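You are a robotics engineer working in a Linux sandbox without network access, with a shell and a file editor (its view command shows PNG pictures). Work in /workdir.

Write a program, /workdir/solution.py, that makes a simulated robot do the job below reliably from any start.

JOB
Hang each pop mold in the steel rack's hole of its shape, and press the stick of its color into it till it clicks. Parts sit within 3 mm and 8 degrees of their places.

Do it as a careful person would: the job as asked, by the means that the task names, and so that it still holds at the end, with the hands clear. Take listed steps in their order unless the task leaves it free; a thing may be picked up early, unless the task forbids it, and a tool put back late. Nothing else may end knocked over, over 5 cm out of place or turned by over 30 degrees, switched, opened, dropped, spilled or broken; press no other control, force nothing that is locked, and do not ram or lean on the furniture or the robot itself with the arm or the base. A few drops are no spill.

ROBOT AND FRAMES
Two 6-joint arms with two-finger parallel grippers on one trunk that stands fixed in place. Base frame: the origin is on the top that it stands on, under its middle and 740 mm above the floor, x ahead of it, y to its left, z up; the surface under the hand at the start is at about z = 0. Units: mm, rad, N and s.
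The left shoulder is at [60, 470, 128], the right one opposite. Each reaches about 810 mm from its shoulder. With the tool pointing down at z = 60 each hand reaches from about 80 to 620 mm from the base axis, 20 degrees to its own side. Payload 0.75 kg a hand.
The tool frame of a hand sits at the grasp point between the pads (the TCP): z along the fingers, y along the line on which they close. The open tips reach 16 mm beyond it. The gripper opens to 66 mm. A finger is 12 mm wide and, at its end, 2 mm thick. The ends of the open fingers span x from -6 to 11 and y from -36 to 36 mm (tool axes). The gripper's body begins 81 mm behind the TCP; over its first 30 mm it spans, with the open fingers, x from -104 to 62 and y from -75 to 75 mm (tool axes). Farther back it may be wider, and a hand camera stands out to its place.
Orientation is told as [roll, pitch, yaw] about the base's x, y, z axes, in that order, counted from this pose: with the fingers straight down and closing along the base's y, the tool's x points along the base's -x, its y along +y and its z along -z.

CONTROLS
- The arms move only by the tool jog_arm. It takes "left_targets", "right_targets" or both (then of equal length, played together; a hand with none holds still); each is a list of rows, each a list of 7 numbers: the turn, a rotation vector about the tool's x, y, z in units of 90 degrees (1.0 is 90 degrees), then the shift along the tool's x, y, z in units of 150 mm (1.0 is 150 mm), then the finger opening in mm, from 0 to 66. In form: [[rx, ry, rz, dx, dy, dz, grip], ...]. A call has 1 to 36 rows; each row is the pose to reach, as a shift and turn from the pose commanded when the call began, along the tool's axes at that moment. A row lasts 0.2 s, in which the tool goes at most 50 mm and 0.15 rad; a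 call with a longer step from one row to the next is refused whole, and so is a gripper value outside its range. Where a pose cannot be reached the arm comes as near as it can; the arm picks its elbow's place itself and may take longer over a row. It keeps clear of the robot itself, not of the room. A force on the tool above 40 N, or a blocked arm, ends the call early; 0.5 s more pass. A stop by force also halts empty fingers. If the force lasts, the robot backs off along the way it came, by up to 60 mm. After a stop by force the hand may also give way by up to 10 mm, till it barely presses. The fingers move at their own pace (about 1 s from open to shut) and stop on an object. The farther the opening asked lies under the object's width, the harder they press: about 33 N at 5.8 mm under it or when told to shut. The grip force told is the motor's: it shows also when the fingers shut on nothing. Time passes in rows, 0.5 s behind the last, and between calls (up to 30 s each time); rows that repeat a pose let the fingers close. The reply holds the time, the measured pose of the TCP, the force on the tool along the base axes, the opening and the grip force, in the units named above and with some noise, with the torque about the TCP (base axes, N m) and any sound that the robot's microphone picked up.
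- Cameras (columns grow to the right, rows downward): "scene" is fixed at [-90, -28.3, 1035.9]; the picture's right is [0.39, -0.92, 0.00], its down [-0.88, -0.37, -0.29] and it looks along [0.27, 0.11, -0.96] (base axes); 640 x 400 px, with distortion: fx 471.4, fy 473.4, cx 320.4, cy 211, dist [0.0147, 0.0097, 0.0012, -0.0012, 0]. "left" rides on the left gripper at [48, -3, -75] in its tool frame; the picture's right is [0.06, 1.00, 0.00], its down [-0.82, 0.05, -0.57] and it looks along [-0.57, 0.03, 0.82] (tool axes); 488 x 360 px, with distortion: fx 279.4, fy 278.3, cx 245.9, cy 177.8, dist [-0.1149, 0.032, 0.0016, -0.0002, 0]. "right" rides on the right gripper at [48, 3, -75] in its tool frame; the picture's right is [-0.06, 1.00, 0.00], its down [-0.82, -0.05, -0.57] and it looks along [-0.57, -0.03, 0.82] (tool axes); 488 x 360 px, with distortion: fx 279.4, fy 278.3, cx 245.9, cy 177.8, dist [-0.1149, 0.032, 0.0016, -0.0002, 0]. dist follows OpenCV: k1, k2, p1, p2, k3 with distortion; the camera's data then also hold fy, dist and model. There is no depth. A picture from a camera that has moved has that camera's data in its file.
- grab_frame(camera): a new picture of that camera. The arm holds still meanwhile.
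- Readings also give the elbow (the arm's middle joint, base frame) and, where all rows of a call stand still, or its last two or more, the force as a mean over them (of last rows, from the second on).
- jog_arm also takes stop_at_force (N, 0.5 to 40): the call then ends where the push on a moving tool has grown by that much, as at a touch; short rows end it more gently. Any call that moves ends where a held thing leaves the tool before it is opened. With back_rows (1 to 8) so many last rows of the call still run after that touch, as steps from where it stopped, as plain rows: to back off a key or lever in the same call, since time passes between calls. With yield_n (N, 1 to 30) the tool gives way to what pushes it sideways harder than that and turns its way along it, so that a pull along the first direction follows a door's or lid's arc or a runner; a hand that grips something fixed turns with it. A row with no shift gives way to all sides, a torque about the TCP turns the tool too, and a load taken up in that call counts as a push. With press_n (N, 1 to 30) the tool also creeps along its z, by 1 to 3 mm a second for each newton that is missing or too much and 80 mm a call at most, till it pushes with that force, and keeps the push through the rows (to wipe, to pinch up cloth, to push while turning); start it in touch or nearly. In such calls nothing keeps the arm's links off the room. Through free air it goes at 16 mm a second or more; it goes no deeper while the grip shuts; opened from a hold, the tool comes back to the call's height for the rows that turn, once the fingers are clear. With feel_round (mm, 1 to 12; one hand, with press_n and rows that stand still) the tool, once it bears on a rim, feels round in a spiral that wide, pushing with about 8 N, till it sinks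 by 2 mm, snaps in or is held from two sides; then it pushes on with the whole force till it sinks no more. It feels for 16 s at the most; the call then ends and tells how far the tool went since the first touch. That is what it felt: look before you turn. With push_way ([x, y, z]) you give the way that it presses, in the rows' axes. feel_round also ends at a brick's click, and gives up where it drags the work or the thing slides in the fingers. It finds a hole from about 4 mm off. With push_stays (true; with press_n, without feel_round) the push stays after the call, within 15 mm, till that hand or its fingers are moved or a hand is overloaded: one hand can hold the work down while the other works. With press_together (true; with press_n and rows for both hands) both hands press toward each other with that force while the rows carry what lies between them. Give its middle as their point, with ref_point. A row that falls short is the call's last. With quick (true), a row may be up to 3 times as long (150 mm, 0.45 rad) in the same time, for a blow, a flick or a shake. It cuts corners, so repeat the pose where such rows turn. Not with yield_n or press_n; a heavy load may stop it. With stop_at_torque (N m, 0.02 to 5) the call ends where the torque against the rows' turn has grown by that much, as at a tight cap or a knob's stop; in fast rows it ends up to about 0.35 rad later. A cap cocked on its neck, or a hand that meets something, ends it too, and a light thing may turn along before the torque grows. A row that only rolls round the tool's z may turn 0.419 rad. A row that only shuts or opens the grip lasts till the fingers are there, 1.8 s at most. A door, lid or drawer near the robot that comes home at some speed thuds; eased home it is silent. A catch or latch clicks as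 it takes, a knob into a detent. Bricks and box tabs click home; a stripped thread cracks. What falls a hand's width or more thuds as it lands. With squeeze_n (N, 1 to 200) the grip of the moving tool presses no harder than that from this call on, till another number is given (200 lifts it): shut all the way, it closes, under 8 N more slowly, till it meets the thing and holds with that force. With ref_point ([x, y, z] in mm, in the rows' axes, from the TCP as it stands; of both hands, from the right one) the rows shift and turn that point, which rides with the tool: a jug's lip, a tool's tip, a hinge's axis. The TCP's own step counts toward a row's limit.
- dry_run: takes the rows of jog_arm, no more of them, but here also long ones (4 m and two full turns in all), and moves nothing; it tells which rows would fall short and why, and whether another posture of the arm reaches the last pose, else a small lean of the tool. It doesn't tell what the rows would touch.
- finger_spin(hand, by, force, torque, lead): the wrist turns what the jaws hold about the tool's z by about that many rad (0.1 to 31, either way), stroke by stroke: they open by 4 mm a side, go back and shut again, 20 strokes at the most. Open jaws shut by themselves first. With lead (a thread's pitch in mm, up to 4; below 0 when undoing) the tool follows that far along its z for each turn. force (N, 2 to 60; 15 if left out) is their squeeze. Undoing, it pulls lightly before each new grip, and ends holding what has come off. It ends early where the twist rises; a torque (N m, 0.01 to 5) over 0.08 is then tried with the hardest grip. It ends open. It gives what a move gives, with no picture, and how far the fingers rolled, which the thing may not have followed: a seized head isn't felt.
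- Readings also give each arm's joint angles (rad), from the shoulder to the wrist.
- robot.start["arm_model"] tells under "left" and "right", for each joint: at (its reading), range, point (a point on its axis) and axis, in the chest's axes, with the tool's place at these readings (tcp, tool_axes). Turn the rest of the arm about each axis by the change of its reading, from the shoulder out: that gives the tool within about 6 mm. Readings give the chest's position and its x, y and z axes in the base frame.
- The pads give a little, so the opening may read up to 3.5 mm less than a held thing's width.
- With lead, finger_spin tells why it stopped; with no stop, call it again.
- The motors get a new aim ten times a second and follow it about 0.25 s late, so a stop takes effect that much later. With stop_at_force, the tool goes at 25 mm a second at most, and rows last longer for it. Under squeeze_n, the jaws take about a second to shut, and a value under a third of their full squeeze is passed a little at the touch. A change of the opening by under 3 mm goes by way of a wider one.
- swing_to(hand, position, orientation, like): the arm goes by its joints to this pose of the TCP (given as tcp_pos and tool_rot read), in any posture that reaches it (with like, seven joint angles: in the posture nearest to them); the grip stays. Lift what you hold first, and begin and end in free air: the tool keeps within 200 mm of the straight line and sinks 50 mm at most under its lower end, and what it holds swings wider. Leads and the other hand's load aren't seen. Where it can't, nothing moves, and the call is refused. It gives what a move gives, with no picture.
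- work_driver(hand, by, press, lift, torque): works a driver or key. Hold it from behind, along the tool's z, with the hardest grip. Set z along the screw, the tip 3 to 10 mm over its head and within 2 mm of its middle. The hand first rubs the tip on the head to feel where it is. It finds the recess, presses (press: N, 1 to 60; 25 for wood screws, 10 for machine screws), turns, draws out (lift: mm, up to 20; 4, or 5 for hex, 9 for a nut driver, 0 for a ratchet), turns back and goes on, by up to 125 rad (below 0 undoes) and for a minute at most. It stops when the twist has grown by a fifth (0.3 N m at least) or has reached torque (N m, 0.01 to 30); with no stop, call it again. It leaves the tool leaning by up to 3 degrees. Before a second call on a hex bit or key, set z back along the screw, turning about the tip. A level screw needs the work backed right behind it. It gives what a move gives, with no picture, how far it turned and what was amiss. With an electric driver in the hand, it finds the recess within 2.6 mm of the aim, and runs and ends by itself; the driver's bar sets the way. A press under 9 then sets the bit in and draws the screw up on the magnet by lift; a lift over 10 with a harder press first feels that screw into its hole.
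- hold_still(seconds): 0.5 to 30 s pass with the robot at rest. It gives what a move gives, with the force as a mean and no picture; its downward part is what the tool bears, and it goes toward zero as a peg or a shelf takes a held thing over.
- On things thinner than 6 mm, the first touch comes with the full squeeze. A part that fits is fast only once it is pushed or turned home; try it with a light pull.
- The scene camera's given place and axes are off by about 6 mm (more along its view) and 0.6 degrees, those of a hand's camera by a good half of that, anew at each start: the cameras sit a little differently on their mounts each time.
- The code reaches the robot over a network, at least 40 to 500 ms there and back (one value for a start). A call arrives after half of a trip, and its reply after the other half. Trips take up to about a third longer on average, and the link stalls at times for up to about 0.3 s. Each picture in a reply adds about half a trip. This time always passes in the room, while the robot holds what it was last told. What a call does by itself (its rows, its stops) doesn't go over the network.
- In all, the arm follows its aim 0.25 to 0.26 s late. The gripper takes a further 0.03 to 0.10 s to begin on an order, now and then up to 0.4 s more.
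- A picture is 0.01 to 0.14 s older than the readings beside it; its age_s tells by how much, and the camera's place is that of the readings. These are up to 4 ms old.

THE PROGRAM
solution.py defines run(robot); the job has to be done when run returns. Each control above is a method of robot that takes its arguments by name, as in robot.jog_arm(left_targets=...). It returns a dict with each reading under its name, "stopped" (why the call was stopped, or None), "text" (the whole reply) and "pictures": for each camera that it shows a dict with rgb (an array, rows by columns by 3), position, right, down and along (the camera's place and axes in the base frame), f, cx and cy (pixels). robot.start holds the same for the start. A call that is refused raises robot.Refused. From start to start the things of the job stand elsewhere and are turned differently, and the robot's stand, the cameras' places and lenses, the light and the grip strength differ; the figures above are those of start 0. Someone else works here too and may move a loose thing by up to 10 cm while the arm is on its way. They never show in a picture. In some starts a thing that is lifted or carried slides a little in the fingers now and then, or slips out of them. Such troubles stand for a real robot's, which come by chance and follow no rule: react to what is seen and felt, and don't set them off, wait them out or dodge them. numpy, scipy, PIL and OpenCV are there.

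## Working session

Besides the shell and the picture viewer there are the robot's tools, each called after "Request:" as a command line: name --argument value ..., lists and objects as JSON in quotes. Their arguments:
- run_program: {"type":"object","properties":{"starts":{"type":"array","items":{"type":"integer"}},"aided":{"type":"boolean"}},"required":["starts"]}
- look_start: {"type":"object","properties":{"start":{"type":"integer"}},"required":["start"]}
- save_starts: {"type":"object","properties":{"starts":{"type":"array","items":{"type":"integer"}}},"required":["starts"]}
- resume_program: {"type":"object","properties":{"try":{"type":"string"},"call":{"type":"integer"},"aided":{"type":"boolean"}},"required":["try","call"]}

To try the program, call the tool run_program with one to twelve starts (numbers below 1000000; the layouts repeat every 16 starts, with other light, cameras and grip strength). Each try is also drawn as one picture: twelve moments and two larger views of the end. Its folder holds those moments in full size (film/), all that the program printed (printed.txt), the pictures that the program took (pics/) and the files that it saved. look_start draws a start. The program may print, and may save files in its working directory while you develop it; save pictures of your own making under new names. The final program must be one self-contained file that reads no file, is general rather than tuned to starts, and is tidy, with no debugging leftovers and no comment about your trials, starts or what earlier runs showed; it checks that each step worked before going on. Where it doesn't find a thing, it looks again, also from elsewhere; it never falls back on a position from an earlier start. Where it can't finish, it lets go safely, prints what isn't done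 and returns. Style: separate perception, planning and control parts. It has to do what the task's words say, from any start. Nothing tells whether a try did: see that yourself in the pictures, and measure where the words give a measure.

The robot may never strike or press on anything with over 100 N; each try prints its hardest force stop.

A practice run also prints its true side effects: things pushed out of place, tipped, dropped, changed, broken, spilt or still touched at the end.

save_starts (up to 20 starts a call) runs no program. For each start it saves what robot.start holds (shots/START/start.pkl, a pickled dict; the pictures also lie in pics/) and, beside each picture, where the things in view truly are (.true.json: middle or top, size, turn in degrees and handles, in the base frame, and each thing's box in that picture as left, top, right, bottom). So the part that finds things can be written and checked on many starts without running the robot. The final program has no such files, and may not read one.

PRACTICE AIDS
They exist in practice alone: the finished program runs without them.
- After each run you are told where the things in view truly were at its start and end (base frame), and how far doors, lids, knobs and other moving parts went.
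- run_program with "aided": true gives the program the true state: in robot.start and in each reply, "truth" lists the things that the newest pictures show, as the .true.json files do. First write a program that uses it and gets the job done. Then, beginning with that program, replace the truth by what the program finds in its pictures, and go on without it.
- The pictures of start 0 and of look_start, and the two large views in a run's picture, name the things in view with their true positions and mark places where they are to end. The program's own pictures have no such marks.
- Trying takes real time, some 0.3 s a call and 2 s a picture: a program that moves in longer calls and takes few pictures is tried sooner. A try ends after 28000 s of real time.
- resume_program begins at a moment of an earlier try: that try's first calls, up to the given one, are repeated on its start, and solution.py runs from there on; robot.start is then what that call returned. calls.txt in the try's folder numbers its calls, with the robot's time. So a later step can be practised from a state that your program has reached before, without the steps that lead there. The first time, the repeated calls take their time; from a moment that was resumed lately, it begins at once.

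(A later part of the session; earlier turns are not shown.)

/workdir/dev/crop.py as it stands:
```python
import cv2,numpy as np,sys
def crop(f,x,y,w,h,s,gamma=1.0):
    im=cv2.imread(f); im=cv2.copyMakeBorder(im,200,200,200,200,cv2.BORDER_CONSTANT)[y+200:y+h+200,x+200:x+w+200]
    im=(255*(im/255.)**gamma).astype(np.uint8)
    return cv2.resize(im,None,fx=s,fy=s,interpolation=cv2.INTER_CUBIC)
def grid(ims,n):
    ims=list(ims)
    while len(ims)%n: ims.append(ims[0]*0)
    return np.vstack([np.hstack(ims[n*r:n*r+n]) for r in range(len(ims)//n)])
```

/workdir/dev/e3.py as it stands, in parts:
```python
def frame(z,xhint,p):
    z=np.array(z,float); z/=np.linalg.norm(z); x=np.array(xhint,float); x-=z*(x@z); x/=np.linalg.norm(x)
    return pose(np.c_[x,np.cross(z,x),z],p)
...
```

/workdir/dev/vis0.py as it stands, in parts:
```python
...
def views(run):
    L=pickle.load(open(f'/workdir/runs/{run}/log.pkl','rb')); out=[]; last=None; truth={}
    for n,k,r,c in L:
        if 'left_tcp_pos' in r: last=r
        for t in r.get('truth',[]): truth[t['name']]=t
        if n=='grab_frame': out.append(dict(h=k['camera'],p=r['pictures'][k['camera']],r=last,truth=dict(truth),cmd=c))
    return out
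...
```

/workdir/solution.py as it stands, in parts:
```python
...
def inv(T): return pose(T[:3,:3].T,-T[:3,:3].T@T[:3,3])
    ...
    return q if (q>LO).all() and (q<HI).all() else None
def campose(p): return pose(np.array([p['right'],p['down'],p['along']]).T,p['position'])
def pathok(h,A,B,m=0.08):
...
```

```bash
mkdir -p /workdir/src; cd /workdir
cat > src/a_geometry.py <<'E'
"""Hang five pop molds in their rack and press each mold's stick home.

The program has five parts:
  geometry    rigid poses, the arms' kinematics, the shapes of the things
  perception  finds the things in pictures and calibrates the arms on the rack
  planning    chooses grasps, hand-overs, places and paths that touch nothing
  control     moves the soft arms along those paths
  job         the steps of the task, each one checked before the next

Units are mm and rad. A pose is a 4 x 4 matrix, in the base frame unless said otherwise.
"""
import itertools
from dataclasses import dataclass, field

import cv2
import numpy as np
from scipy.optimize import least_squares
from scipy.spatial import ConvexHull
from scipy.spatial.transform import Rotation

HANDS = ("left", "right")
DEG = np.pi / 180


# =====================================================================================
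# Geometry: poses
# =====================================================================================

def _turn_about(axis, angle):
    angle = np.asarray(angle, float)
    i, j = (axis + 1) % 3, (axis + 2) % 3
    out = np.zeros(angle.shape + (4, 4))
    out[..., axis, axis] = out[..., 3, 3] = 1
    out[..., i, i] = out[..., j, j] = np.cos(angle)
    out[..., j, i] = np.sin(angle)
    out[..., i, j] = -np.sin(angle)
    return out


def turn_x(angle):
    return _turn_about(0, angle)


def turn_y(angle):
    return _turn_about(1, angle)


def turn_z(angle):
    return _turn_about(2, angle)


def shift(x, y, z):
    x, y, z = np.broadcast_arrays(x, y, z)
    out = np.tile(np.eye(4), x.shape + (1, 1))
    out[..., :3, 3] = np.stack([x, y, z], -1)
    return out


def inverse(pose):
    return np.linalg.inv(pose)


def carry(pose, points):
    """Points (n x 3) given in a frame, as seen from outside it."""
    return points @ np.swapaxes(pose[..., :3, :3], -1, -2) + pose[..., None, :3, 3]


def to_pose(step):
    """The pose of a six-vector: rotation vector, then shift."""
    out = np.eye(4)
    out[:3, :3] = cv2.Rodrigues(np.asarray(step[:3], float))[0]
    out[:3, 3] = step[3:]
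    return out


def to_step(pose):
    return np.r_[Rotation.from_matrix(pose[:3, :3]).as_rotvec(), pose[:3, 3]]


def between(a, b, share):
    return a @ to_pose(share * to_step(inverse(a) @ b))


def apart(a, b):
    """Distance and angle between two poses."""
    step = to_step(inverse(a) @ b)
    return np.linalg.norm(step[3:]), np.linalg.norm(step[:3])


def moved(pose, offset):
    return shift(*offset) @ pose


def heading(vector):
    return np.arctan2(vector[1], vector[0])


def lean(pose):
    """Angle between a frame's z axis and the vertical."""
    return np.arccos(np.clip(pose[2, 2], -1, 1))


def unit(vectors):
    return vectors / np.maximum(np.linalg.norm(vectors, axis=-1, keepdims=True), 1e-9)


def other(hand):
    return HANDS[1 - HANDS.index(hand)]


DOWN = turn_y(np.pi)


# =====================================================================================
# Geometry: kinematics of one arm
# =====================================================================================

class Kinematics:
    """A six-joint arm with a spherical wrist, built from the robot's own arm model."""

    JOINTS = [0, 1, 3, 4, 5, 6]

    def __init__(self, model, chest):
        points = np.array(model["point"], float)
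        shoulder, elbow, wrist = points[1], points[3], points[5]
        self.shoulder = shoulder + chest
        self.upper = np.linalg.norm(elbow - shoulder)
        self.fore = np.linalg.norm(wrist - elbow)
        self.hand = np.linalg.norm(np.array(model["tcp"]) - wrist)
        self.sense = np.sign(model["axis"][0][2])
        self.side = np.sign(self.shoulder[1])
        swing = self.sense * model["at"][0]
        outward = (elbow - shoulder) @ [np.cos(swing), np.sin(swing), 0]
        self.crook = np.arctan2(outward, elbow[2] - shoulder[2]) - model["at"][1]
        self.low, self.high = np.array(model["range"], float)[self.JOINTS].T

    def links(self, q):
        """Frames of the upper arm, the forearm and the tool for joint angles (... x 6)."""
        q = np.asarray(q, float)
        upper = shift(*self.shoulder) @ turn_z(self.sense * q[..., 0]) @ turn_y(q[..., 1] + self.crook)
        fore = upper @ shift(0, 0, self.upper) @ turn_y(q[..., 2] - self.crook)
        wrist = turn_z(self.sense * q[..., 3]) @ turn_y(q[..., 4]) @ turn_z(self.sense * q[..., 5])
        return upper, fore, fore @ shift(0, 0, self.fore) @ wrist @ shift(0, 0, self.hand)

    def tool(self, q):
        return self.links(q)[2]

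    def solve(self, pose):
        """Joint angles for tool poses, elbow up and wrist unflipped; NaN where out of reach."""
        wrist = pose[..., :3, 3] - self.hand * pose[..., :3, 2] - self.shoulder
        swing = np.arctan2(wrist[..., 1], wrist[..., 0])
        cosine = ((wrist ** 2).sum(-1) - self.upper ** 2 - self.fore ** 2) / (2 * self.upper * self.fore)
        bend = np.arccos(np.where(np.abs(cosine) <= 1, cosine, np.nan))
        rise = (np.arctan2(np.hypot(wrist[..., 0], wrist[..., 1]), wrist[..., 2])
                - np.arctan2(self.fore * np.sin(bend), self.upper + self.fore * np.cos(bend)))
        rest = turn_y(-rise - bend) @ turn_z(-swing) @ pose
        return np.stack([self.sense * swing, rise - self.crook, bend + self.crook,
                         self.sense * np.arctan2(rest[..., 1, 2], rest[..., 0, 2]),
                         np.arccos(np.clip(rest[..., 2, 2], -1, 1)),
                         self.sense * np.arctan2(rest[..., 2, 1], -rest[..., 2, 0])], -1)

    def leeway(self, q):
        """How far (rad) postures are from joint stops and singular postures; below 0: unusable."""
        low = np.maximum(self.low, [-1.9, -9, self.crook + 0.3, -2.2, 0.25, -9])
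        high = np.minimum(self.high, [2.7, 9, 9, 2.2, 9, 9])
        return np.nan_to_num(np.minimum(q - low, high - q).min(-1), nan=-1.0)
E
cat > src/b_shapes.py <<'E'


# =====================================================================================
# Geometry: shapes of the things
# =====================================================================================

COLOURS = ("purple", "red", "orange", "green", "yellow")      # in the order of the leaflet
HUES = dict(purple=272, red=359, orange=24, green=125, yellow=46)

RACK_TOP, RACK_HALF, HOLE_PITCH = 72.0, (170.0, 40.0), 64.0
BLOCK_TOP, BLOCK_HALF = 52.0, (95.0, 58.0)

# A mold's origin is the middle of its rim, z up. A stick's origin is the middle of its cap's
# underside, z along the handle, x along the handle's width. The two origins meet when it is home.
DIM = dict(collar=25.0, mouth=22.0, collar_h=20.0, mold_h=82.0, ledge=17.0, floor=79.0,
           top_in=1.0, foot_in=4.0, cav_in=3.0, bottom_in=6.0,
           cap=27.0, cap_h=4.0, plug=21.0, plug_h=9.0, hw=13.0, ht=6.0, handle=46.0, bw=5.0, bt=1.5, blade=50.0, fil=1.0)


def polygon(reaches):
    """The convex outline whose sides, at evenly spread directions, lie that far from the middle."""
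    angles = np.arange(len(reaches)) * 2 * np.pi / len(reaches)
    normals = np.c_[np.cos(angles), np.sin(angles)]
    return np.array([np.linalg.solve(normals[[i - 1, i]], [reaches[i - 1], reaches[i]])
                     for i in range(len(reaches))])


def ellipse(a, b=None, corners=36):
    angles = np.arange(corners) * 2 * np.pi / corners
    return np.c_[a * np.cos(angles), (b or a) * np.sin(angles)]


def rectangle(a, b, bevel=0.0):
    if not bevel:
        return np.array([[a, -b], [a, b], [-a, b], [-a, -b]], float)
    corner = (a + b - bevel) / np.sqrt(2)
    return polygon([a, corner, b, corner] * 2)


def section(colour, inset=0.0):
    """Outline of a colour's hole in the rack, or of a cut through its mold that much smaller."""
    quarter = np.array([[0, 1], [-1, 0]])
    if colour == "purple":
        return polygon(np.array([19.8, 15.5] * 3) - inset) @ quarter
    if colour == "red":
        return ellipse(19.9 - inset, corners=24)
    if colour == "orange":
        return polygon(np.full(6, 19.4) - inset) @ quarter
    if colour == "green":
        return ellipse(23.5 - inset, 15.3 - inset, corners=24)
    return polygon(np.array([17.6, 21.7] * 4) - inset)


SYMMETRY = dict(purple=3, red=24, orange=6, green=2, yellow=4)


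def ring(outline, z):
    return np.c_[outline, np.full(len(outline), float(z))]


class Solid:
    """A convex body, given by its corners."""

    def __init__(self, *rings):
        self.corners = np.vstack(rings)
        self.planes = np.unique(np.round(ConvexHull(self.corners).equations, 5), axis=0)

    def blocks(self, eye, points, margin):
        """Which sight lines from the eye to the points pass through the body, grown by margin."""
        start = self.planes[:, :3] @ eye + self.planes[:, 3] - margin
        slope = (points - eye) @ self.planes[:, :3].T
        crossing = -start / np.where(np.abs(slope) < 1e-9, 1e-9, slope)
        enters = np.where(slope < 0, crossing, 0).max(1)
        leaves = np.where(slope >= 0, crossing, 1).min(1)
        return np.maximum(enters, 0) < np.minimum(leaves, 1)


def box(x, y, z):
    return Solid(np.array(list(itertools.product(x, y, z)), float))


def mold_solids(colour, d=DIM):
    collar = ellipse(d["collar"])
    rim = ellipse(d["collar"] - 0.5)
    return [Solid(ring(rim, 0), ring(collar, -0.5), ring(collar, -d["collar_h"] + 0.5), ring(rim, -d["collar_h"])),
            Solid(ring(section(colour, d["top_in"]), -d["collar_h"]), ring(section(colour, d["foot_in"]), -d["mold_h"]))]


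def stick_solids(d=DIM):
    cap, plug, f = ellipse(d["cap"]), ellipse(d["plug"]), d["fil"]
    rim = ellipse(d["cap"] - 0.5)
    handle, blade = rectangle(d["hw"], d["ht"], f), rectangle(d["bw"], d["bt"])
    return [Solid(ring(rim, 0), ring(cap, 0.5), ring(cap, d["cap_h"] - 0.5), ring(rim, d["cap_h"])),
            Solid(ring(plug, 0), ring(plug, -d["plug_h"] + 1), ring(ellipse(d["plug"] - 1), -d["plug_h"])),
            Solid(ring(handle, d["cap_h"]), ring(handle, d["handle"] - f), ring(rectangle(d["hw"] - f, d["ht"] - f), d["handle"])),
            Solid(ring(blade, -d["plug_h"]), ring(blade, -d["blade"]))]


def finger_solids(gap):
    """The two fingers in the tool's frame: for each, the tapering tip and the knuckle."""
    tip = np.array([[7.5, 0, 16.5], [7.5, 1.6, 16.5], [-2.3, 0, 16.5], [-2.3, 1.6, 16.5],
                    [21, 0, -50], [21, 31, -50], [-26, 7, -50], [-26, 31, -50]])
    knuckle = np.array(list(itertools.product((-28, 27), (3, 34), (-81, -40))), float)
    return [Solid((corners + [0, gap / 2, 0]) * [1, side, 1]) for side in (-1, 1) for corners in (tip, knuckle)]


# The rack's and the block's origins are the middles of their top faces.
RACK_SOLIDS = [box((-170, 170), (-40, 40), (-3, 0)),
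               box((-170, -158), (-40, 40), (-RACK_TOP, 0)), box((158, 170), (-40, 40), (-RACK_TOP, 0))]
BLOCK_SOLID = box((-95, 95), (-58, 58), (-BLOCK_TOP, 0))


def hole(colour):
    """A hole's frame in the rack's frame."""
    return shift(HOLE_PITCH * (COLOURS.index(colour) - 2), 0, 0)
E
cat > src/c_perception.py <<'E'


# =====================================================================================
# Perception: one picture
# =====================================================================================

class View:
    """A picture, its lens, and the best known pose of its camera."""

    NEUTRAL, DARK = -1, -2

    def __init__(self, picture, pose=None):
        self.focal = np.array([picture["f"], picture.get("fy", picture["f"])], float)
        self.centre = np.array([picture["cx"], picture["cy"]], float)
        self.warp = np.array(picture.get("dist", np.zeros(5)), float)
        self.told = np.eye(4)
        self.told[:3] = np.array([picture[key] for key in ("right", "down", "along", "position")]).T
        self.told[:3, :3] = Rotation.from_matrix(self.told[:3, :3]).as_matrix()
        self.pose = self.told if pose is None else pose
        self.screens = []        # (pose, solid, margin) of the robot's own parts in sight

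        rgb = cv2.GaussianBlur(picture["rgb"].astype(np.float32), (0, 0), 0.6)
        self.size = np.array(rgb.shape[1::-1])
        high, low = rgb.max(2), rgb.min(2)
        pale = (high - low < 0.3 * high) & (high > 60) & (high < 250)
        white = np.percentile(rgb[pale], 70, axis=0) if pale.sum() > 500 else np.full(3, 170.0)
        tint = np.median(rgb[pale] / rgb[pale].mean(1, keepdims=True), axis=0) if pale.sum() > 500 else np.ones(3)
        self.rgb = (rgb / (tint * white.mean())).astype(np.float32)      # the table is about 1
        self.grey = np.log(self.rgb.mean(2) + 0.06)
        hue, saturation, value = cv2.split(cv2.cvtColor(self.rgb, cv2.COLOR_RGB2HSV))
        off = np.stack([np.abs((hue - HUES[colour] + 180) % 360 - 180) for colour in COLOURS])
        coloured = (saturation > 0.27) & (saturation * value > 0.07) & (off.min(0) < 35)
        self.labels = np.where(coloured, off.argmin(0), np.where(value < 0.5, self.DARK, self.NEUTRAL))

    def mask(self, colour):
        return self.labels == COLOURS.index(colour)

    def pixels(self, local):
        """Pixels of points given in the camera's frame."""
        depth = np.maximum(local[..., 2], 1.0)
        x, y = np.clip(local[..., 0] / depth, -2.5, 2.5), np.clip(local[..., 1] / depth, -2.5, 2.5)
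        k1, k2, p1, p2, k3 = self.warp
        r2 = x * x + y * y
        gain = 1 + r2 * (k1 + r2 * (k2 + r2 * k3))
        return np.stack([x * gain + 2 * p1 * x * y + p2 * (r2 + 2 * x * x),
                         y * gain + p1 * (r2 + 2 * y * y) + 2 * p2 * x * y], -1) * self.focal + self.centre

    def project(self, points, frame=np.eye(4)):
        return self.pixels(carry(inverse(self.pose) @ frame, points))

    def inside(self, pixels, border=2):
        return ((pixels >= border) & (pixels <= self.size - 1 - border)).all(-1)

    def at_height(self, pixel, z):
        """The point at that height which a pixel shows, or None above the horizon."""
        matrix = np.array([[self.focal[0], 0, self.centre[0]], [0, self.focal[1], self.centre[1]], [0, 0, 1]])
        flat = cv2.undistortPoints(np.array([[pixel]], float), matrix, self.warp)[0, 0]
        ray = self.pose[:3, :3] @ np.r_[flat, 1]
        return self.pose[:3, 3] + ray * (z - self.pose[2, 3]) / ray[2] if ray[2] < -0.1 else None

    def unscreened(self, points, frame, screens=()):
        """Which points of a frame are in the picture and behind none of the screening solids."""
        world = carry(frame, points)
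        local = carry(inverse(self.pose), world)
        free = (local[:, 2] > 20) & self.inside(self.pixels(local), 3)
        for pose, solid, margin in [*self.screens, *screens]:
            back = inverse(pose)
            free &= ~solid.blocks((back @ self.pose)[:3, 3], carry(back, world), margin)
        return free

    def paint(self, canvas, pose, solids, origin=(0, 0), scale=1.0):
        """Fill the silhouettes of convex solids."""
        for solid in solids:
            pixels = (self.project(solid.corners, pose) - origin + 0.5) * scale - 0.5
            hull = cv2.convexHull(np.round(np.clip(pixels, -2000, 2000) * 16).astype(np.int32))
            cv2.fillConvexPoly(canvas, hull, 1, cv2.LINE_8, 4)
        return canvas


def sample(image, pixels):
    pixels = pixels.astype(np.float32)
    return cv2.remap(image, pixels[..., 0], pixels[..., 1], cv2.INTER_LINEAR, borderMode=cv2.BORDER_REPLICATE)


# =====================================================================================
# Perception: fitting a model's edges to a picture
# =====================================================================================

@dataclass
class Edges:
    """Points on a model's edges. An outline has the thing's colour to one side only."""
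    points: np.ndarray
    tangents: np.ndarray
    outline: np.ndarray

    @classmethod
    def along(cls, corners, spacing, outline=False):
        """Evenly spread points along a closed line, kept clear of its corners."""
        sides = np.roll(corners, -1, 0) - corners
        lengths = np.linalg.norm(sides, axis=1)
        counts = np.maximum(np.round(lengths / spacing), lengths > 0.3 * spacing).astype(int)
        side = np.repeat(np.arange(len(corners)), counts)
        share = (np.concatenate([np.arange(count) for count in counts]) + 0.75) / (counts[side] + 0.5)
        return cls(corners[side] + sides[side] * share[:, None], unit(sides[side]), np.full(len(side), outline))

    @classmethod
    def join(cls, groups):
        return cls(*(np.concatenate([getattr(group, key) for group in groups])
                     for key in ("points", "tangents", "outline")))

    def __getitem__(self, chosen):
        return Edges(self.points[chosen], self.tangents[chosen], self.outline[chosen])

    def __len__(self):
        return len(self.points)

    def in_picture(self, view, pose):
        """Their pixels and their normals in the picture."""
        pixels = view.project(self.points, pose)
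        along = unit(view.project(self.points + 0.3 * self.tangents, pose) - pixels)
        return pixels, np.stack([along[..., 1], -along[..., 0]], -1)


@dataclass
class Fit:
    pose: np.ndarray
    support: float = 0.0         # how many edge points the picture confirms
    count: int = 0               # how many should be in sight
    information: np.ndarray = field(default_factory=lambda: np.zeros((6, 6)))

    @property
    def quality(self):
        return self.support / max(self.count, 1)


def nearest_edges(view, edges, pose, reach, mask):
    """For each edge point: the edge that the picture has near it, its normal and a weight."""
    pixels, normals = edges.in_picture(view, pose)
    steps = np.arange(-reach - 2, reach + 2.01, 0.5)
    line = pixels[:, None] + steps[:, None] * normals[:, None]
    beside = 1.1 * np.stack([-normals[:, 1], normals[:, 0]], -1)[:, None]
    profile = sum(sample(view.rgb, line + k * beside) for k in (-1, 0, 1)) / 3
    slope = np.linalg.norm(profile[:, 2:] - profile[:, :-2], axis=2) / np.sqrt(3)
    level = profile.mean(2)[:, 1:-1] + 0.06
    steps = steps[4:-4]
    before, here, after = slope[:, 2:-4], slope[:, 3:-3], slope[:, 4:-2]
    contrast = here / level[:, 3:-3]
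    strength = contrast / (contrast + 0.02) * (contrast > 0.006) * ((here >= before) & (here > after))
    if mask is not None:
        own = sample(mask, line)
        leaves = np.clip(1.5 * (own[:, :-8] - own[:, 8:]), 0, 1) * contrast / (contrast + 0.06)
        strength = strength * np.where(edges.outline[:, None], leaves, np.minimum(own[:, :-8], own[:, 8:]))
    best = (strength * np.exp(-0.5 * (steps / reach) ** 2)).argmax(1)
    chosen = np.arange(len(best)), best
    bend = np.minimum(before[chosen] - 2 * here[chosen] + after[chosen], -1e-9)
    offset = steps[best] + np.clip(0.25 * (before[chosen] - after[chosen]) / bend, -0.5, 0.5)
    return pixels + offset[:, None] * normals, normals, strength[chosen]


def fit_edges(view, model, pose, prior, reaches, mask=None):
    """Move a pose till the model's edges lie on the picture's.

    model(pose) gives the edges in sight; prior(pose) gives misfits in standard deviations.
    """
    nudges = [to_pose(step) for step in np.diag([1e-4] * 3 + [1e-2] * 3)]
    sizes = np.array([1e-4] * 3 + [1e-2] * 3)
    fit = Fit(pose)
    for reach in reaches:
        edges = model(pose)
        if len(edges) < 8:
            return Fit(pose)
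        found, normals, weights = nearest_edges(view, edges, pose, reach, mask)

        def misfit(trial):
            return np.r_[((view.project(edges.points, trial) - found) * normals).sum(1), prior(trial)]

        count = len(edges)
        for tolerance in (0.5 * reach, 0.3 * reach, 0.25 * reach):
            error = misfit(pose)
            slopes = (np.array([misfit(pose @ nudge) for nudge in nudges]) - error).T / sizes
            trust = np.ones(len(error))
            trust[:count] = weights / (1 + (error[:count] / tolerance) ** 2) / (0.45 * reach) ** 2
            normal = slopes.T @ (slopes * trust[:, None]) + np.diag([1.0] * 3 + [1e-4] * 3)
            pose = pose @ to_pose(-np.linalg.solve(normal, slopes.T @ (trust * error)))
        support = (np.minimum(1.5 * weights, 1) * np.exp(-0.5 * (misfit(pose)[:count] / 0.8) ** 2)).sum()
        fit = Fit(pose, support, count, slopes[:count].T @ (slopes[:count] * trust[:count, None]))
    return fit


def near(reference, turn, offset):
    """A prior: the pose is the reference, give or take so much about and along its axes."""
    back, spread = inverse(reference), np.r_[np.broadcast_to(turn, 3), np.broadcast_to(offset, 3)]
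    return lambda pose: to_step(back @ pose) / spread


def level_at(z, give, slant=0.0, tilt=DEG):
    """A prior: the origin is at that height and z leans by that much, anywhere and any way round."""
    def misfit(pose):
        leaning = [lean(pose) - slant] if slant > 0.2 else pose[:2, 2]
        return np.r_[(pose[2, 3] - z) / give, np.array(leaning) / tilt]
    return misfit


def direction_field(view, blur):
    """Per pixel, the doubled direction of the picture's edges: long where there is one, however faint."""
    gx, gy = cv2.Sobel(view.grey, -1, 1, 0) / 8, cv2.Sobel(view.grey, -1, 0, 1) / 8
    doubled = np.dstack([gx * gx - gy * gy, 2 * gx * gy]) / (gx * gx + gy * gy + 0.01 ** 2)[..., None]
    return cv2.GaussianBlur(doubled.astype(np.float32), (0, 0), blur)


def search_level(view, edges, z, middle, span, headings, scales=(1.0,), keep=6):
    """Best poses of a flat, level model at height z within span of a middle, by its edges alone."""
    cell = max(1.5, np.linalg.norm(np.r_[middle, z] - view.pose[:3, 3]) / view.focal[0])
    half = int(np.linalg.norm(edges.points, axis=1).max() * max(scales) / cell) + 3
    xs, ys = (m + cell * np.arange(-int(s / cell) - half, int(s / cell) + half + 1) for m, s in zip(middle, span))
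    grid = np.stack(np.broadcast_arrays(xs[None], ys[:, None], float(z)), -1)
    seen = view.unscreened(grid.reshape(-1, 3), np.eye(4)).reshape(grid.shape[:2])
    flat = sample(view.grey, view.project(grid))
    gx, gy = cv2.Sobel(flat, -1, 1, 0) / 8, cv2.Sobel(flat, -1, 0, 1) / 8
    doubled = np.dstack([gx * gx - gy * gy, 2 * gx * gy]) * (seen / (gx * gx + gy * gy + 0.01 ** 2))[..., None]
    doubled = cv2.GaussianBlur(doubled.astype(np.float32), (0, 0), 1.0)
    rows, columns = doubled.shape[0] - 2 * half, doubled.shape[1] - 2 * half
    found = []
    for angle, scale in itertools.product(headings, scales):
        cells = np.round(carry(turn_z(angle), edges.points)[:, :2] * scale / cell).astype(int) + half
        across = 2 * (np.arctan2(edges.tangents[:, 1], edges.tangents[:, 0]) + angle) + np.pi
        score = np.zeros((rows, columns), np.float32)
        for (i, j), way in zip(cells, np.c_[np.cos(across), np.sin(across)].astype(np.float32)):
            window = doubled[j:j + rows, i:i + columns]
            score += window[..., 0] * way[0] + window[..., 1] * way[1]
        for _ in range(2):
            j, i = np.unravel_index(score.argmax(), score.shape)
            spot = np.array([xs[i + half], ys[j + half], z])
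            spot = view.pose[:3, 3] + (spot - view.pose[:3, 3]) / scale
            found.append((score[j, i], shift(*spot) @ turn_z(angle)))
            score[max(j - 8, 0):j + 9, max(i - 8, 0):i + 9] = -np.inf
    best = []
    for _, pose in sorted(found, key=lambda entry: -entry[0]):
        if len(best) < keep and all(gap > 15 or angle > 8 * DEG for gap, angle in (apart(pose, b) for b in best)):
            best.append(pose)
    return best


RACK_EDGES = Edges.join([Edges.along(carry(hole(colour), ring(section(colour), 0)), 4.0) for colour in COLOURS]
                        + [Edges.along(ring(rectangle(*RACK_HALF), 0), 8.0)])

FINGER_LINES = np.array([[[12.8, 13.3, -10], [7.5, 1.6, 16.5]], [[7.5, 0.15, 16.5], [-2.3, 0.15, 16.5]],
                         [[-2.3, 0.15, 16.5], [-19.1, 4.7, -30]]])


def fit_rack(view, pose, prior, reaches, screens=()):
    def model(trial):
        return RACK_EDGES[view.unscreened(RACK_EDGES.points, trial, screens)]
    return fit_edges(view, model, pose, prior, reaches)


def fit_fingers(view, tool, gap):
    """The tool's pose as the hand's own camera sees it, from the outline of the open fingers."""
    points, tangents = [], []
    for side, (line, count) in itertools.product((-1, 1), zip(FINGER_LINES, (14, 5, 20))):
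        start, end = (line + [0, gap / 2, 0]) * [1, side, 1]
        points.append(start + (end - start) * (np.arange(count)[:, None] + 1) / (count + 1))
        tangents.append(np.tile(unit(end - start) * -side, (count, 1)))
    edges = Edges(np.vstack(points), np.vstack(tangents), np.ones(2 * 39, bool))
    dark = (view.labels == View.DARK).astype(np.float32)
    return fit_edges(view, lambda _: edges, tool, near(tool, 0.5 * DEG, 5.0), (30, 20, 10, 5, 3, 2), dark)
E
cat > src/d_calibration.py <<'E'


# =====================================================================================
# Perception: calibrating the arms on the rack
# =====================================================================================

class Calibration:
    """What the motors' readings miss: each joint's zero and each hand camera's seat.

    Both are solved from sightings of the rack and of the fingers, together with the rack's pose.
    """

    SPREAD = np.r_[np.array([1.5, 1, 1, 3, 2, 2]) * DEG, [0.3 * DEG] * 3, 2, 2, 4, 1, 1, 1]
    JITTER = np.diag(np.r_[np.array([0.45, 0.15, 0.1]) * DEG, 0.25, 0.25, 0.5] ** 2)

    def __init__(self, arms, seats):
        self.arms, self.seats = arms, seats
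        self.errors = {hand: np.zeros(len(self.SPREAD)) for hand in HANDS}
        self.finger_sightings, self.rack_sightings, self.racks = [], [], []

    def _true(self, hand, q, read, errors):
        arm = self.arms[hand]
        plain, bent = arm.tool(np.array([q, q + errors[:6]]))
        return shift(*errors[12:]) @ bent @ inverse(plain) @ read

    def tool(self, hand, q, read):
        """The tool's true pose for a reading."""
        return self._true(hand, q, read, self.errors[hand])

    def seat(self, hand):
        """The camera's true pose in the tool's frame."""
        return self.seats[hand] @ to_pose(self.errors[hand][6:12])

    def links(self, hand, q):
        errors = self.errors[hand]
        return [shift(*errors[12:]) @ link for link in self.arms[hand].links(q + errors[:6])]

    def joints(self, hand, tool):
        """The joint readings at which the tool truly has these poses."""
        errors = self.errors[hand]
        return self.arms[hand].solve(shift(*-errors[12:]) @ tool) - errors[:6]

    @property
    def rack(self):
        x, y, angle = self.racks[-1]
        return shift(x, y, RACK_TOP) @ turn_z(angle)

    def rack_stands_at(self, pose):
        """Begin a new account of the rack's pose: it was first found, or has been moved."""
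        self.racks.append(np.array([pose[0, 3], pose[1, 3], heading(pose[:3, 0])]))

    @staticmethod
    def _whitener(information, jitter):
        spread = np.linalg.inv(information + np.diag([10.0] * 3 + [1e-3] * 3)) + jitter
        return np.linalg.inv(np.linalg.cholesky(spread))

    def add_fingers(self, hand, camera, fit):
        jitter = np.diag(np.r_[[0.15 * DEG] * 3, 0.4, 0.4, 0.8] ** 2)
        self.finger_sightings.append((hand, inverse(fit.pose) @ camera, self._whitener(fit.information, jitter)))

    def add_rack(self, hand, q, read, camera, fit):
        self.rack_sightings.append((hand, q, read, len(self.racks) - 1, inverse(fit.pose) @ camera,
                                    self._whitener(fit.information / 4, self.JITTER)))

    def count(self, hand):
        return sum(sighting[0] == hand for sighting in self.rack_sightings)

    def solve(self):
        size = len(self.SPREAD)
        racks_before = np.concatenate(self.racks) if self.racks else np.zeros(0)
        rack_spread = np.tile([25, 25, 5 * DEG], len(self.racks))

        def soften(error):
            return error / (1 + error @ error / 25) ** 0.4

        def misfits(x):
            errors = dict(zip(HANDS, (x[:size], x[size:2 * size])))
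            seats = {hand: self.seats[hand] @ to_pose(errors[hand][6:12]) for hand in HANDS}
            racks = [shift(a, b, RACK_TOP) @ turn_z(c) for a, b, c in x[2 * size:].reshape(-1, 3)]
            out = [errors[hand] / self.SPREAD for hand in HANDS] + [(x[2 * size:] - racks_before) / rack_spread]
            for hand, camera, whitener in self.finger_sightings:
                out.append(soften(whitener @ to_step(camera @ inverse(seats[hand]))))
            for hand, q, read, stand, camera, whitener in self.rack_sightings:
                expected = self._true(hand, q, read, errors[hand]) @ seats[hand]
                out.append(soften(whitener @ to_step(camera @ inverse(expected) @ racks[stand])))
            return np.concatenate(out)

        start = np.concatenate([self.errors[hand] for hand in HANDS] + [racks_before])
        scale = np.r_[self.SPREAD, self.SPREAD, rack_spread]
        result = least_squares(lambda step: misfits(start + step * scale), np.zeros(len(start)), method="lm",
                               xtol=1e-4, ftol=1e-4, max_nfev=12 * len(start))
        x = start + result.x * scale
        self.errors = dict(zip(HANDS, (x[:size], x[size:2 * size])))
        self.racks = list(x[2 * size:].reshape(-1, 3))
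        return result.fun
E
cat > dev/build.py <<'E'
import glob,sys
txt=''.join(open(f).read() for f in sorted(glob.glob('/workdir/src/*.py')))
open('/workdir/dev/sol.py','w').write(txt)
if len(sys.argv)>1:
    extra='' if sys.argv[1]=='final' else ''.join(open('/workdir/dev/'+a).read() for a in sys.argv[1:])
    open('/workdir/solution.py','w').write(txt+extra)
E
cat > dev/off.py <<'E'
# offline helpers: calibrate a logged run with the program's own classes
import sys,pickle,time; sys.path.insert(0,'/workdir/dev')
from sol import *
from crop import grid
np.set_printoptions(precision=2,suppress=True,linewidth=200)
def readpose(r,h):
    a=r[h+'_tool_rot']; return shift(*r[h+'_tcp_pos'])@turn_z(a[2])@turn_y(a[1])@turn_x(a[0])@DOWN
def load(run):
    L=pickle.load(open(f'/workdir/runs/{run}/log.pkl','rb')); st=L[0][2]; out=[]; last=None; truth={}
    for n,k,r,c in L:
        if 'left_tcp_pos' in r: last=r
        for t in r.get('truth',[]): truth[t['name']]=t
        if n=='grab_frame': out.append(dict(h=k['camera'],p=r['pictures'][k['camera']],r=last))
    return st,out,truth
def mkcal(st):
    arms={h:Kinematics(st['arm_model'][h],np.array(st['chest position'])) for h in HANDS}
    seats={h:inverse(readpose(st,h))@View(st['pictures'][h]).told for h in HANDS}
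    for h in HANDS: seats[h][:3,3]=[48,-3*arms[h].side,-74.6]
    cal=Calibration(arms,seats)
    for h in HANDS:
        v=View(st['pictures'][h]); f=fit_fingers(v,v.pose@inverse(seats[h]),st[h+'_finger_gap']); cal.add_fingers(h,v.pose,f)
    cal.solve(); return cal
def mkview(cal,it):
    h=it['h']; v=View(it['p'])
    if h=='scene': return v
    v.q=np.array(it['r'][h+'_joint angles'])[Kinematics.JOINTS]; v.read=v.told@inverse(cal.seats[h])
    v.tool=cal.tool(h,v.q,v.read); v.pose=v.tool@cal.seat(h); v.screens=[(v.tool,s,1.5) for s in finger_solids(it['r'][h+'_finger_gap'])]
    return v
def show(v,s=1):
    im=np.clip(v.rgb[...,::-1]**0.8*190,0,255).astype(np.uint8); return cv2.resize(im,None,fx=s,fy=s,interpolation=cv2.INTER_CUBIC)
def dots(im,px,s=1,c=(0,0,255),r=1):
    for u in px: cv2.circle(im,tuple(np.round((u+.5)*s-.5).astype(int)),r,c,-1)
E
cat > dev/t_cal.py <<'E'
from off import *
for run in ['007_start7','007_start12','007_start9','004_start1']:
    st,its,truth=load(run); cal=mkcal(st); t0=time.time()
    v=View([i for i in its if i['h']=='scene'][0]['p'])
    fits=[fit_rack(v,c@turn_z(a),level_at(RACK_TOP,8),(3,2,1.5)) for c in search_level(v,RACK_EDGES[::2],RACK_TOP,(260,40),(220,320),np.arange(0,180,2)*DEG) for a in(0,np.pi)]
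    f=max(fits,key=lambda f:f.support); tr=truth['steel mold rack']
    print(run,'scene',f.pose[:3,3],heading(f.pose[:3,0])/DEG,np.array([g.support for g in fits]),f.count,tr['centre'],tr['yaw'],time.time()-t0)
    cal.rack_stands_at(f.pose)
    for h in HANDS:
        for k,it in enumerate([i for i in its if i['h']==h][:7]):
            t0=time.time(); v=mkview(cal,it); R=cal.rack; a=heading(R[:3,0])
            if k<2: cs=search_level(v,RACK_EDGES[::2],RACK_TOP,R[:2,3],(60,60),a+np.r_[np.arange(-9,10,3),180+np.arange(-9,10,3)]*DEG,(0.95,1,1.05))
            else: cs=[R]
            fits=[fit_rack(v,c,near(c,4*DEG,15),(8,6,4,3,2,2)) for c in cs]; f=max(fits,key=lambda f:f.support)
            s=to_step(inverse(R)@f.pose); t1=time.time()
            cal.add_rack(h,v.q,v.read,v.pose,f); e=cal.solve()
            if run=='007_start9' or k in(0,6): print('  ',h,np.array([g.support for g in fits]).round(),f.count,'innov',s[:3]/DEG,s[3:],'res',np.sqrt((e[-6:]**2).mean()).round(1),round(t1-t0,1),round(time.time()-t1,1))
    print('  rack',cal.racks[-1]/[1,1,DEG]); 
    for h in HANDS: print('  ',cal.errors[h]/np.r_[[DEG]*9,[1]*6])
    pickle.dump(cal,open(f'/workdir/dev/cal_{run}.pkl','wb'))
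E
python3 dev/build.py; cd dev; python3 t_cal.py
```

```text
007_start7 scene [194.59 177.64  67.66] -87.54238997159771 [197.35 250.79 158.82 146.17  98.06  76.23 107.24 108.84 104.92 108.53  96.01  93.  ] 258 [196.0, 172.0, 36.0] -88.0 0.8456592559814453
   left [123.  84.  86.  88.  87. 123.] 144 innov [-1.18 -3.52 -4.95] [17.35 -5.58 -0.7 ] res 0.1 0.3 0.1
   left [182.] 194 innov [0.24 0.25 0.03] [ 0.17 -0.03 -0.08] res 0.3 0.1 0.1
   right [184. 112.  95.  87.  89.  73.] 202 innov [ 3.97 -3.55  2.52] [ 15.06  15.79 -17.63] res 0.2 0.3 0.4
   right [168.] 191 innov [ 0.62 -0.03 -0.14] [-0.1  -0.28 -0.13] res 0.4 0.1 0.2
  rack [194.68 176.47 -87.16]
   [-0.9   0.43 -0.07 -1.06  2.55  4.56  0.34  0.21 -0.02 -1.59 -0.93  1.3   0.02  0.24 -0.17]
   [-0.29 -0.73  0.14  3.53 -2.06  1.39 -0.1   0.18  0.15  0.71  1.2  -1.52 -0.02 -0.24 -0.17]
007_start12 scene [299.52  52.76  81.25] 178.99861658124067 [246.76 184.58 184.7  246.72 164.93 151.47 151.34 165.94 111.57 132.83 108.85 104.3 ] 258 [291.0, 55.0, 36.0] 179.0 1.0619299411773682
   left [143.  98.  97.  75. 143.  96.] 153 innov [0.46 0.9  1.25] [7.36 2.73 3.67] res 0.0 0.4 0.1
   left [161.] 182 innov [-0.48 -0.19 -0.09] [-0.07  0.1  -0.3 ] res 0.2 0.1 0.1
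   right [211. 115. 135.  71.  77.  79.] 228 innov [-1.96 -1.11 -1.75] [-1.42 -6.95  3.76] res 0.1 0.3 0.3
   right [142.] 155 innov [-0.13  0.12 -0.15] [ 0.04 -0.15  0.24] res 0.3 0.1 0.2
  rack [287.76  54.16 179.18]
   [-0.18  0.06  0.17  0.78  0.57 -1.53  0.25  0.45  0.03  4.45 -0.65  3.82  0.02  0.19 -0.24]
   [ 0.55  0.33 -0.48 -1.54  1.12 -0.91 -0.09 -0.09  0.02  0.6   2.18 -2.38 -0.02 -0.19  0.38]
007_start9 scene [230.15 -33.73  73.89] 10.804617066175439 [250.68 192.25 145.98 149.31  91.87  85.24 104.86  82.52 103.77 103.45  99.22  88.5 ] 258 [239.0, -45.0, 36.0] 11.0 0.9406919479370117
   left [157. 117. 101. 115. 157. 117.] 171 innov [ 1.76 -1.05 -1.98] [10.16 -3.37 -3.51] res 0.2 0.3 0.1
   left [164. 100.  94.  81.  79.  79.] 177 innov [1.67 0.21 0.09] [1.84 4.02 0.22] res 0.3 0.3 0.1
   left [127.] 145 innov [ 0.87  0.06 -0.02] [ 0.17  0.7  -0.22] res 0.2 0.1 0.1
   left [202.] 214 innov [-0.16  0.31 -0.  ] [0.87 0.45 0.32] res 0.6 0.1 0.1
   left [176.] 194 innov [ 0.33 -0.06 -0.09] [-0.88 -0.73 -0.35] res 0.4 0.1 0.1
   left [125.] 141 innov [0.13 0.06 0.31] [ 0.38 -0.44  0.56] res 0.6 0.1 0.1
   left [139.] 152 innov [-0.26 -0.11 -0.07] [-0.63 -0.61 -0.07] res 0.6 0.1 0.2
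   right [190. 137. 130. 121. 190.  99.] 201 innov [-3.36 -0.35 -3.33] [ 1.65 -6.27 -3.08] res 0.4 0.3 0.4
   right [160. 101.  75.  82.  73.  48.] 172 innov [-0.48  0.38  0.18] [-0.81 -0.95 -2.03] res 0.3 0.3 0.2
   right [137.] 148 innov [-1.02 -0.15 -0.09] [1.69 0.59 0.65] res 0.3 0.1 0.2
   right [176.] 189 innov [-0.04 -0.04 -0.02] [-0.23  0.33  0.08] res 0.1 0.1 0.2
   right [173.] 184 innov [ 0.24 -0.22 -0.03] [-0.06 -0.09  0.12] res 0.2 0.1 0.2
   right [165.] 180 innov [0.11 0.16 0.1 ] [-0.28 -0.08  0.46] res 0.4 0.1 0.2
   right [187.] 205 innov [ 0.14 -0.18 -0.02] [ 0.11 -0.08 -0.04] res 0.3 0.1 0.2
  rack [246.23 -44.54  10.39]
   [-0.56 -0.16  0.46  1.14 -2.13  1.06  0.4   0.03 -0.07  0.89 -1.02 -9.01 -0.01  0.35  0.18]
   [-0.76  0.22 -0.75  2.11 -0.54 -3.73 -0.19 -0.08  0.22  0.75  0.56  5.04  0.01 -0.35  0.23]
004_start1 scene [228.49  30.42  79.87] 84.84494808479342 [248.46 197.66 154.88 173.34 142.86 150.73  98.39  90.32 102.04  98.28  98.81 123.35] 258 [236.0, 15.0, 36.0] 85.0 0.7719419002532959
   left [209. 126.  81.  88.  65.  50.] 222 innov [ 1.76 -0.77  0.6 ] [-9.14 -7.82  3.07] res 0.2 0.3 0.1
   left [199.] 221 innov [0.36 0.34 0.3 ] [-0.25  0.05 -0.25] res 0.5 0.1 0.1
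   right [151. 111. 106.  96.  46.  52.] 160 innov [-0.86 -0.15 -0.88] [ 1.87  4.09 -1.04] res 0.1 0.3 0.5
   right [152.] 171 innov [-0.15 -0.07 -0.02] [-0.14  0.43  0.09] res 0.2 0.1 0.2
  rack [236.27  12.69  84.31]
   [ 0.69  0.28  0.32 -0.75 -1.65 -0.22 -0.24 -0.11 -0.03  1.9  -1.81  0.81 -0.04 -0.49  0.28]
   [-0.71 -0.17  0.36  0.47  0.74 -0.76 -0.02  0.18  0.26  0.59  0.52  6.84  0.04  0.49  0.11]
```

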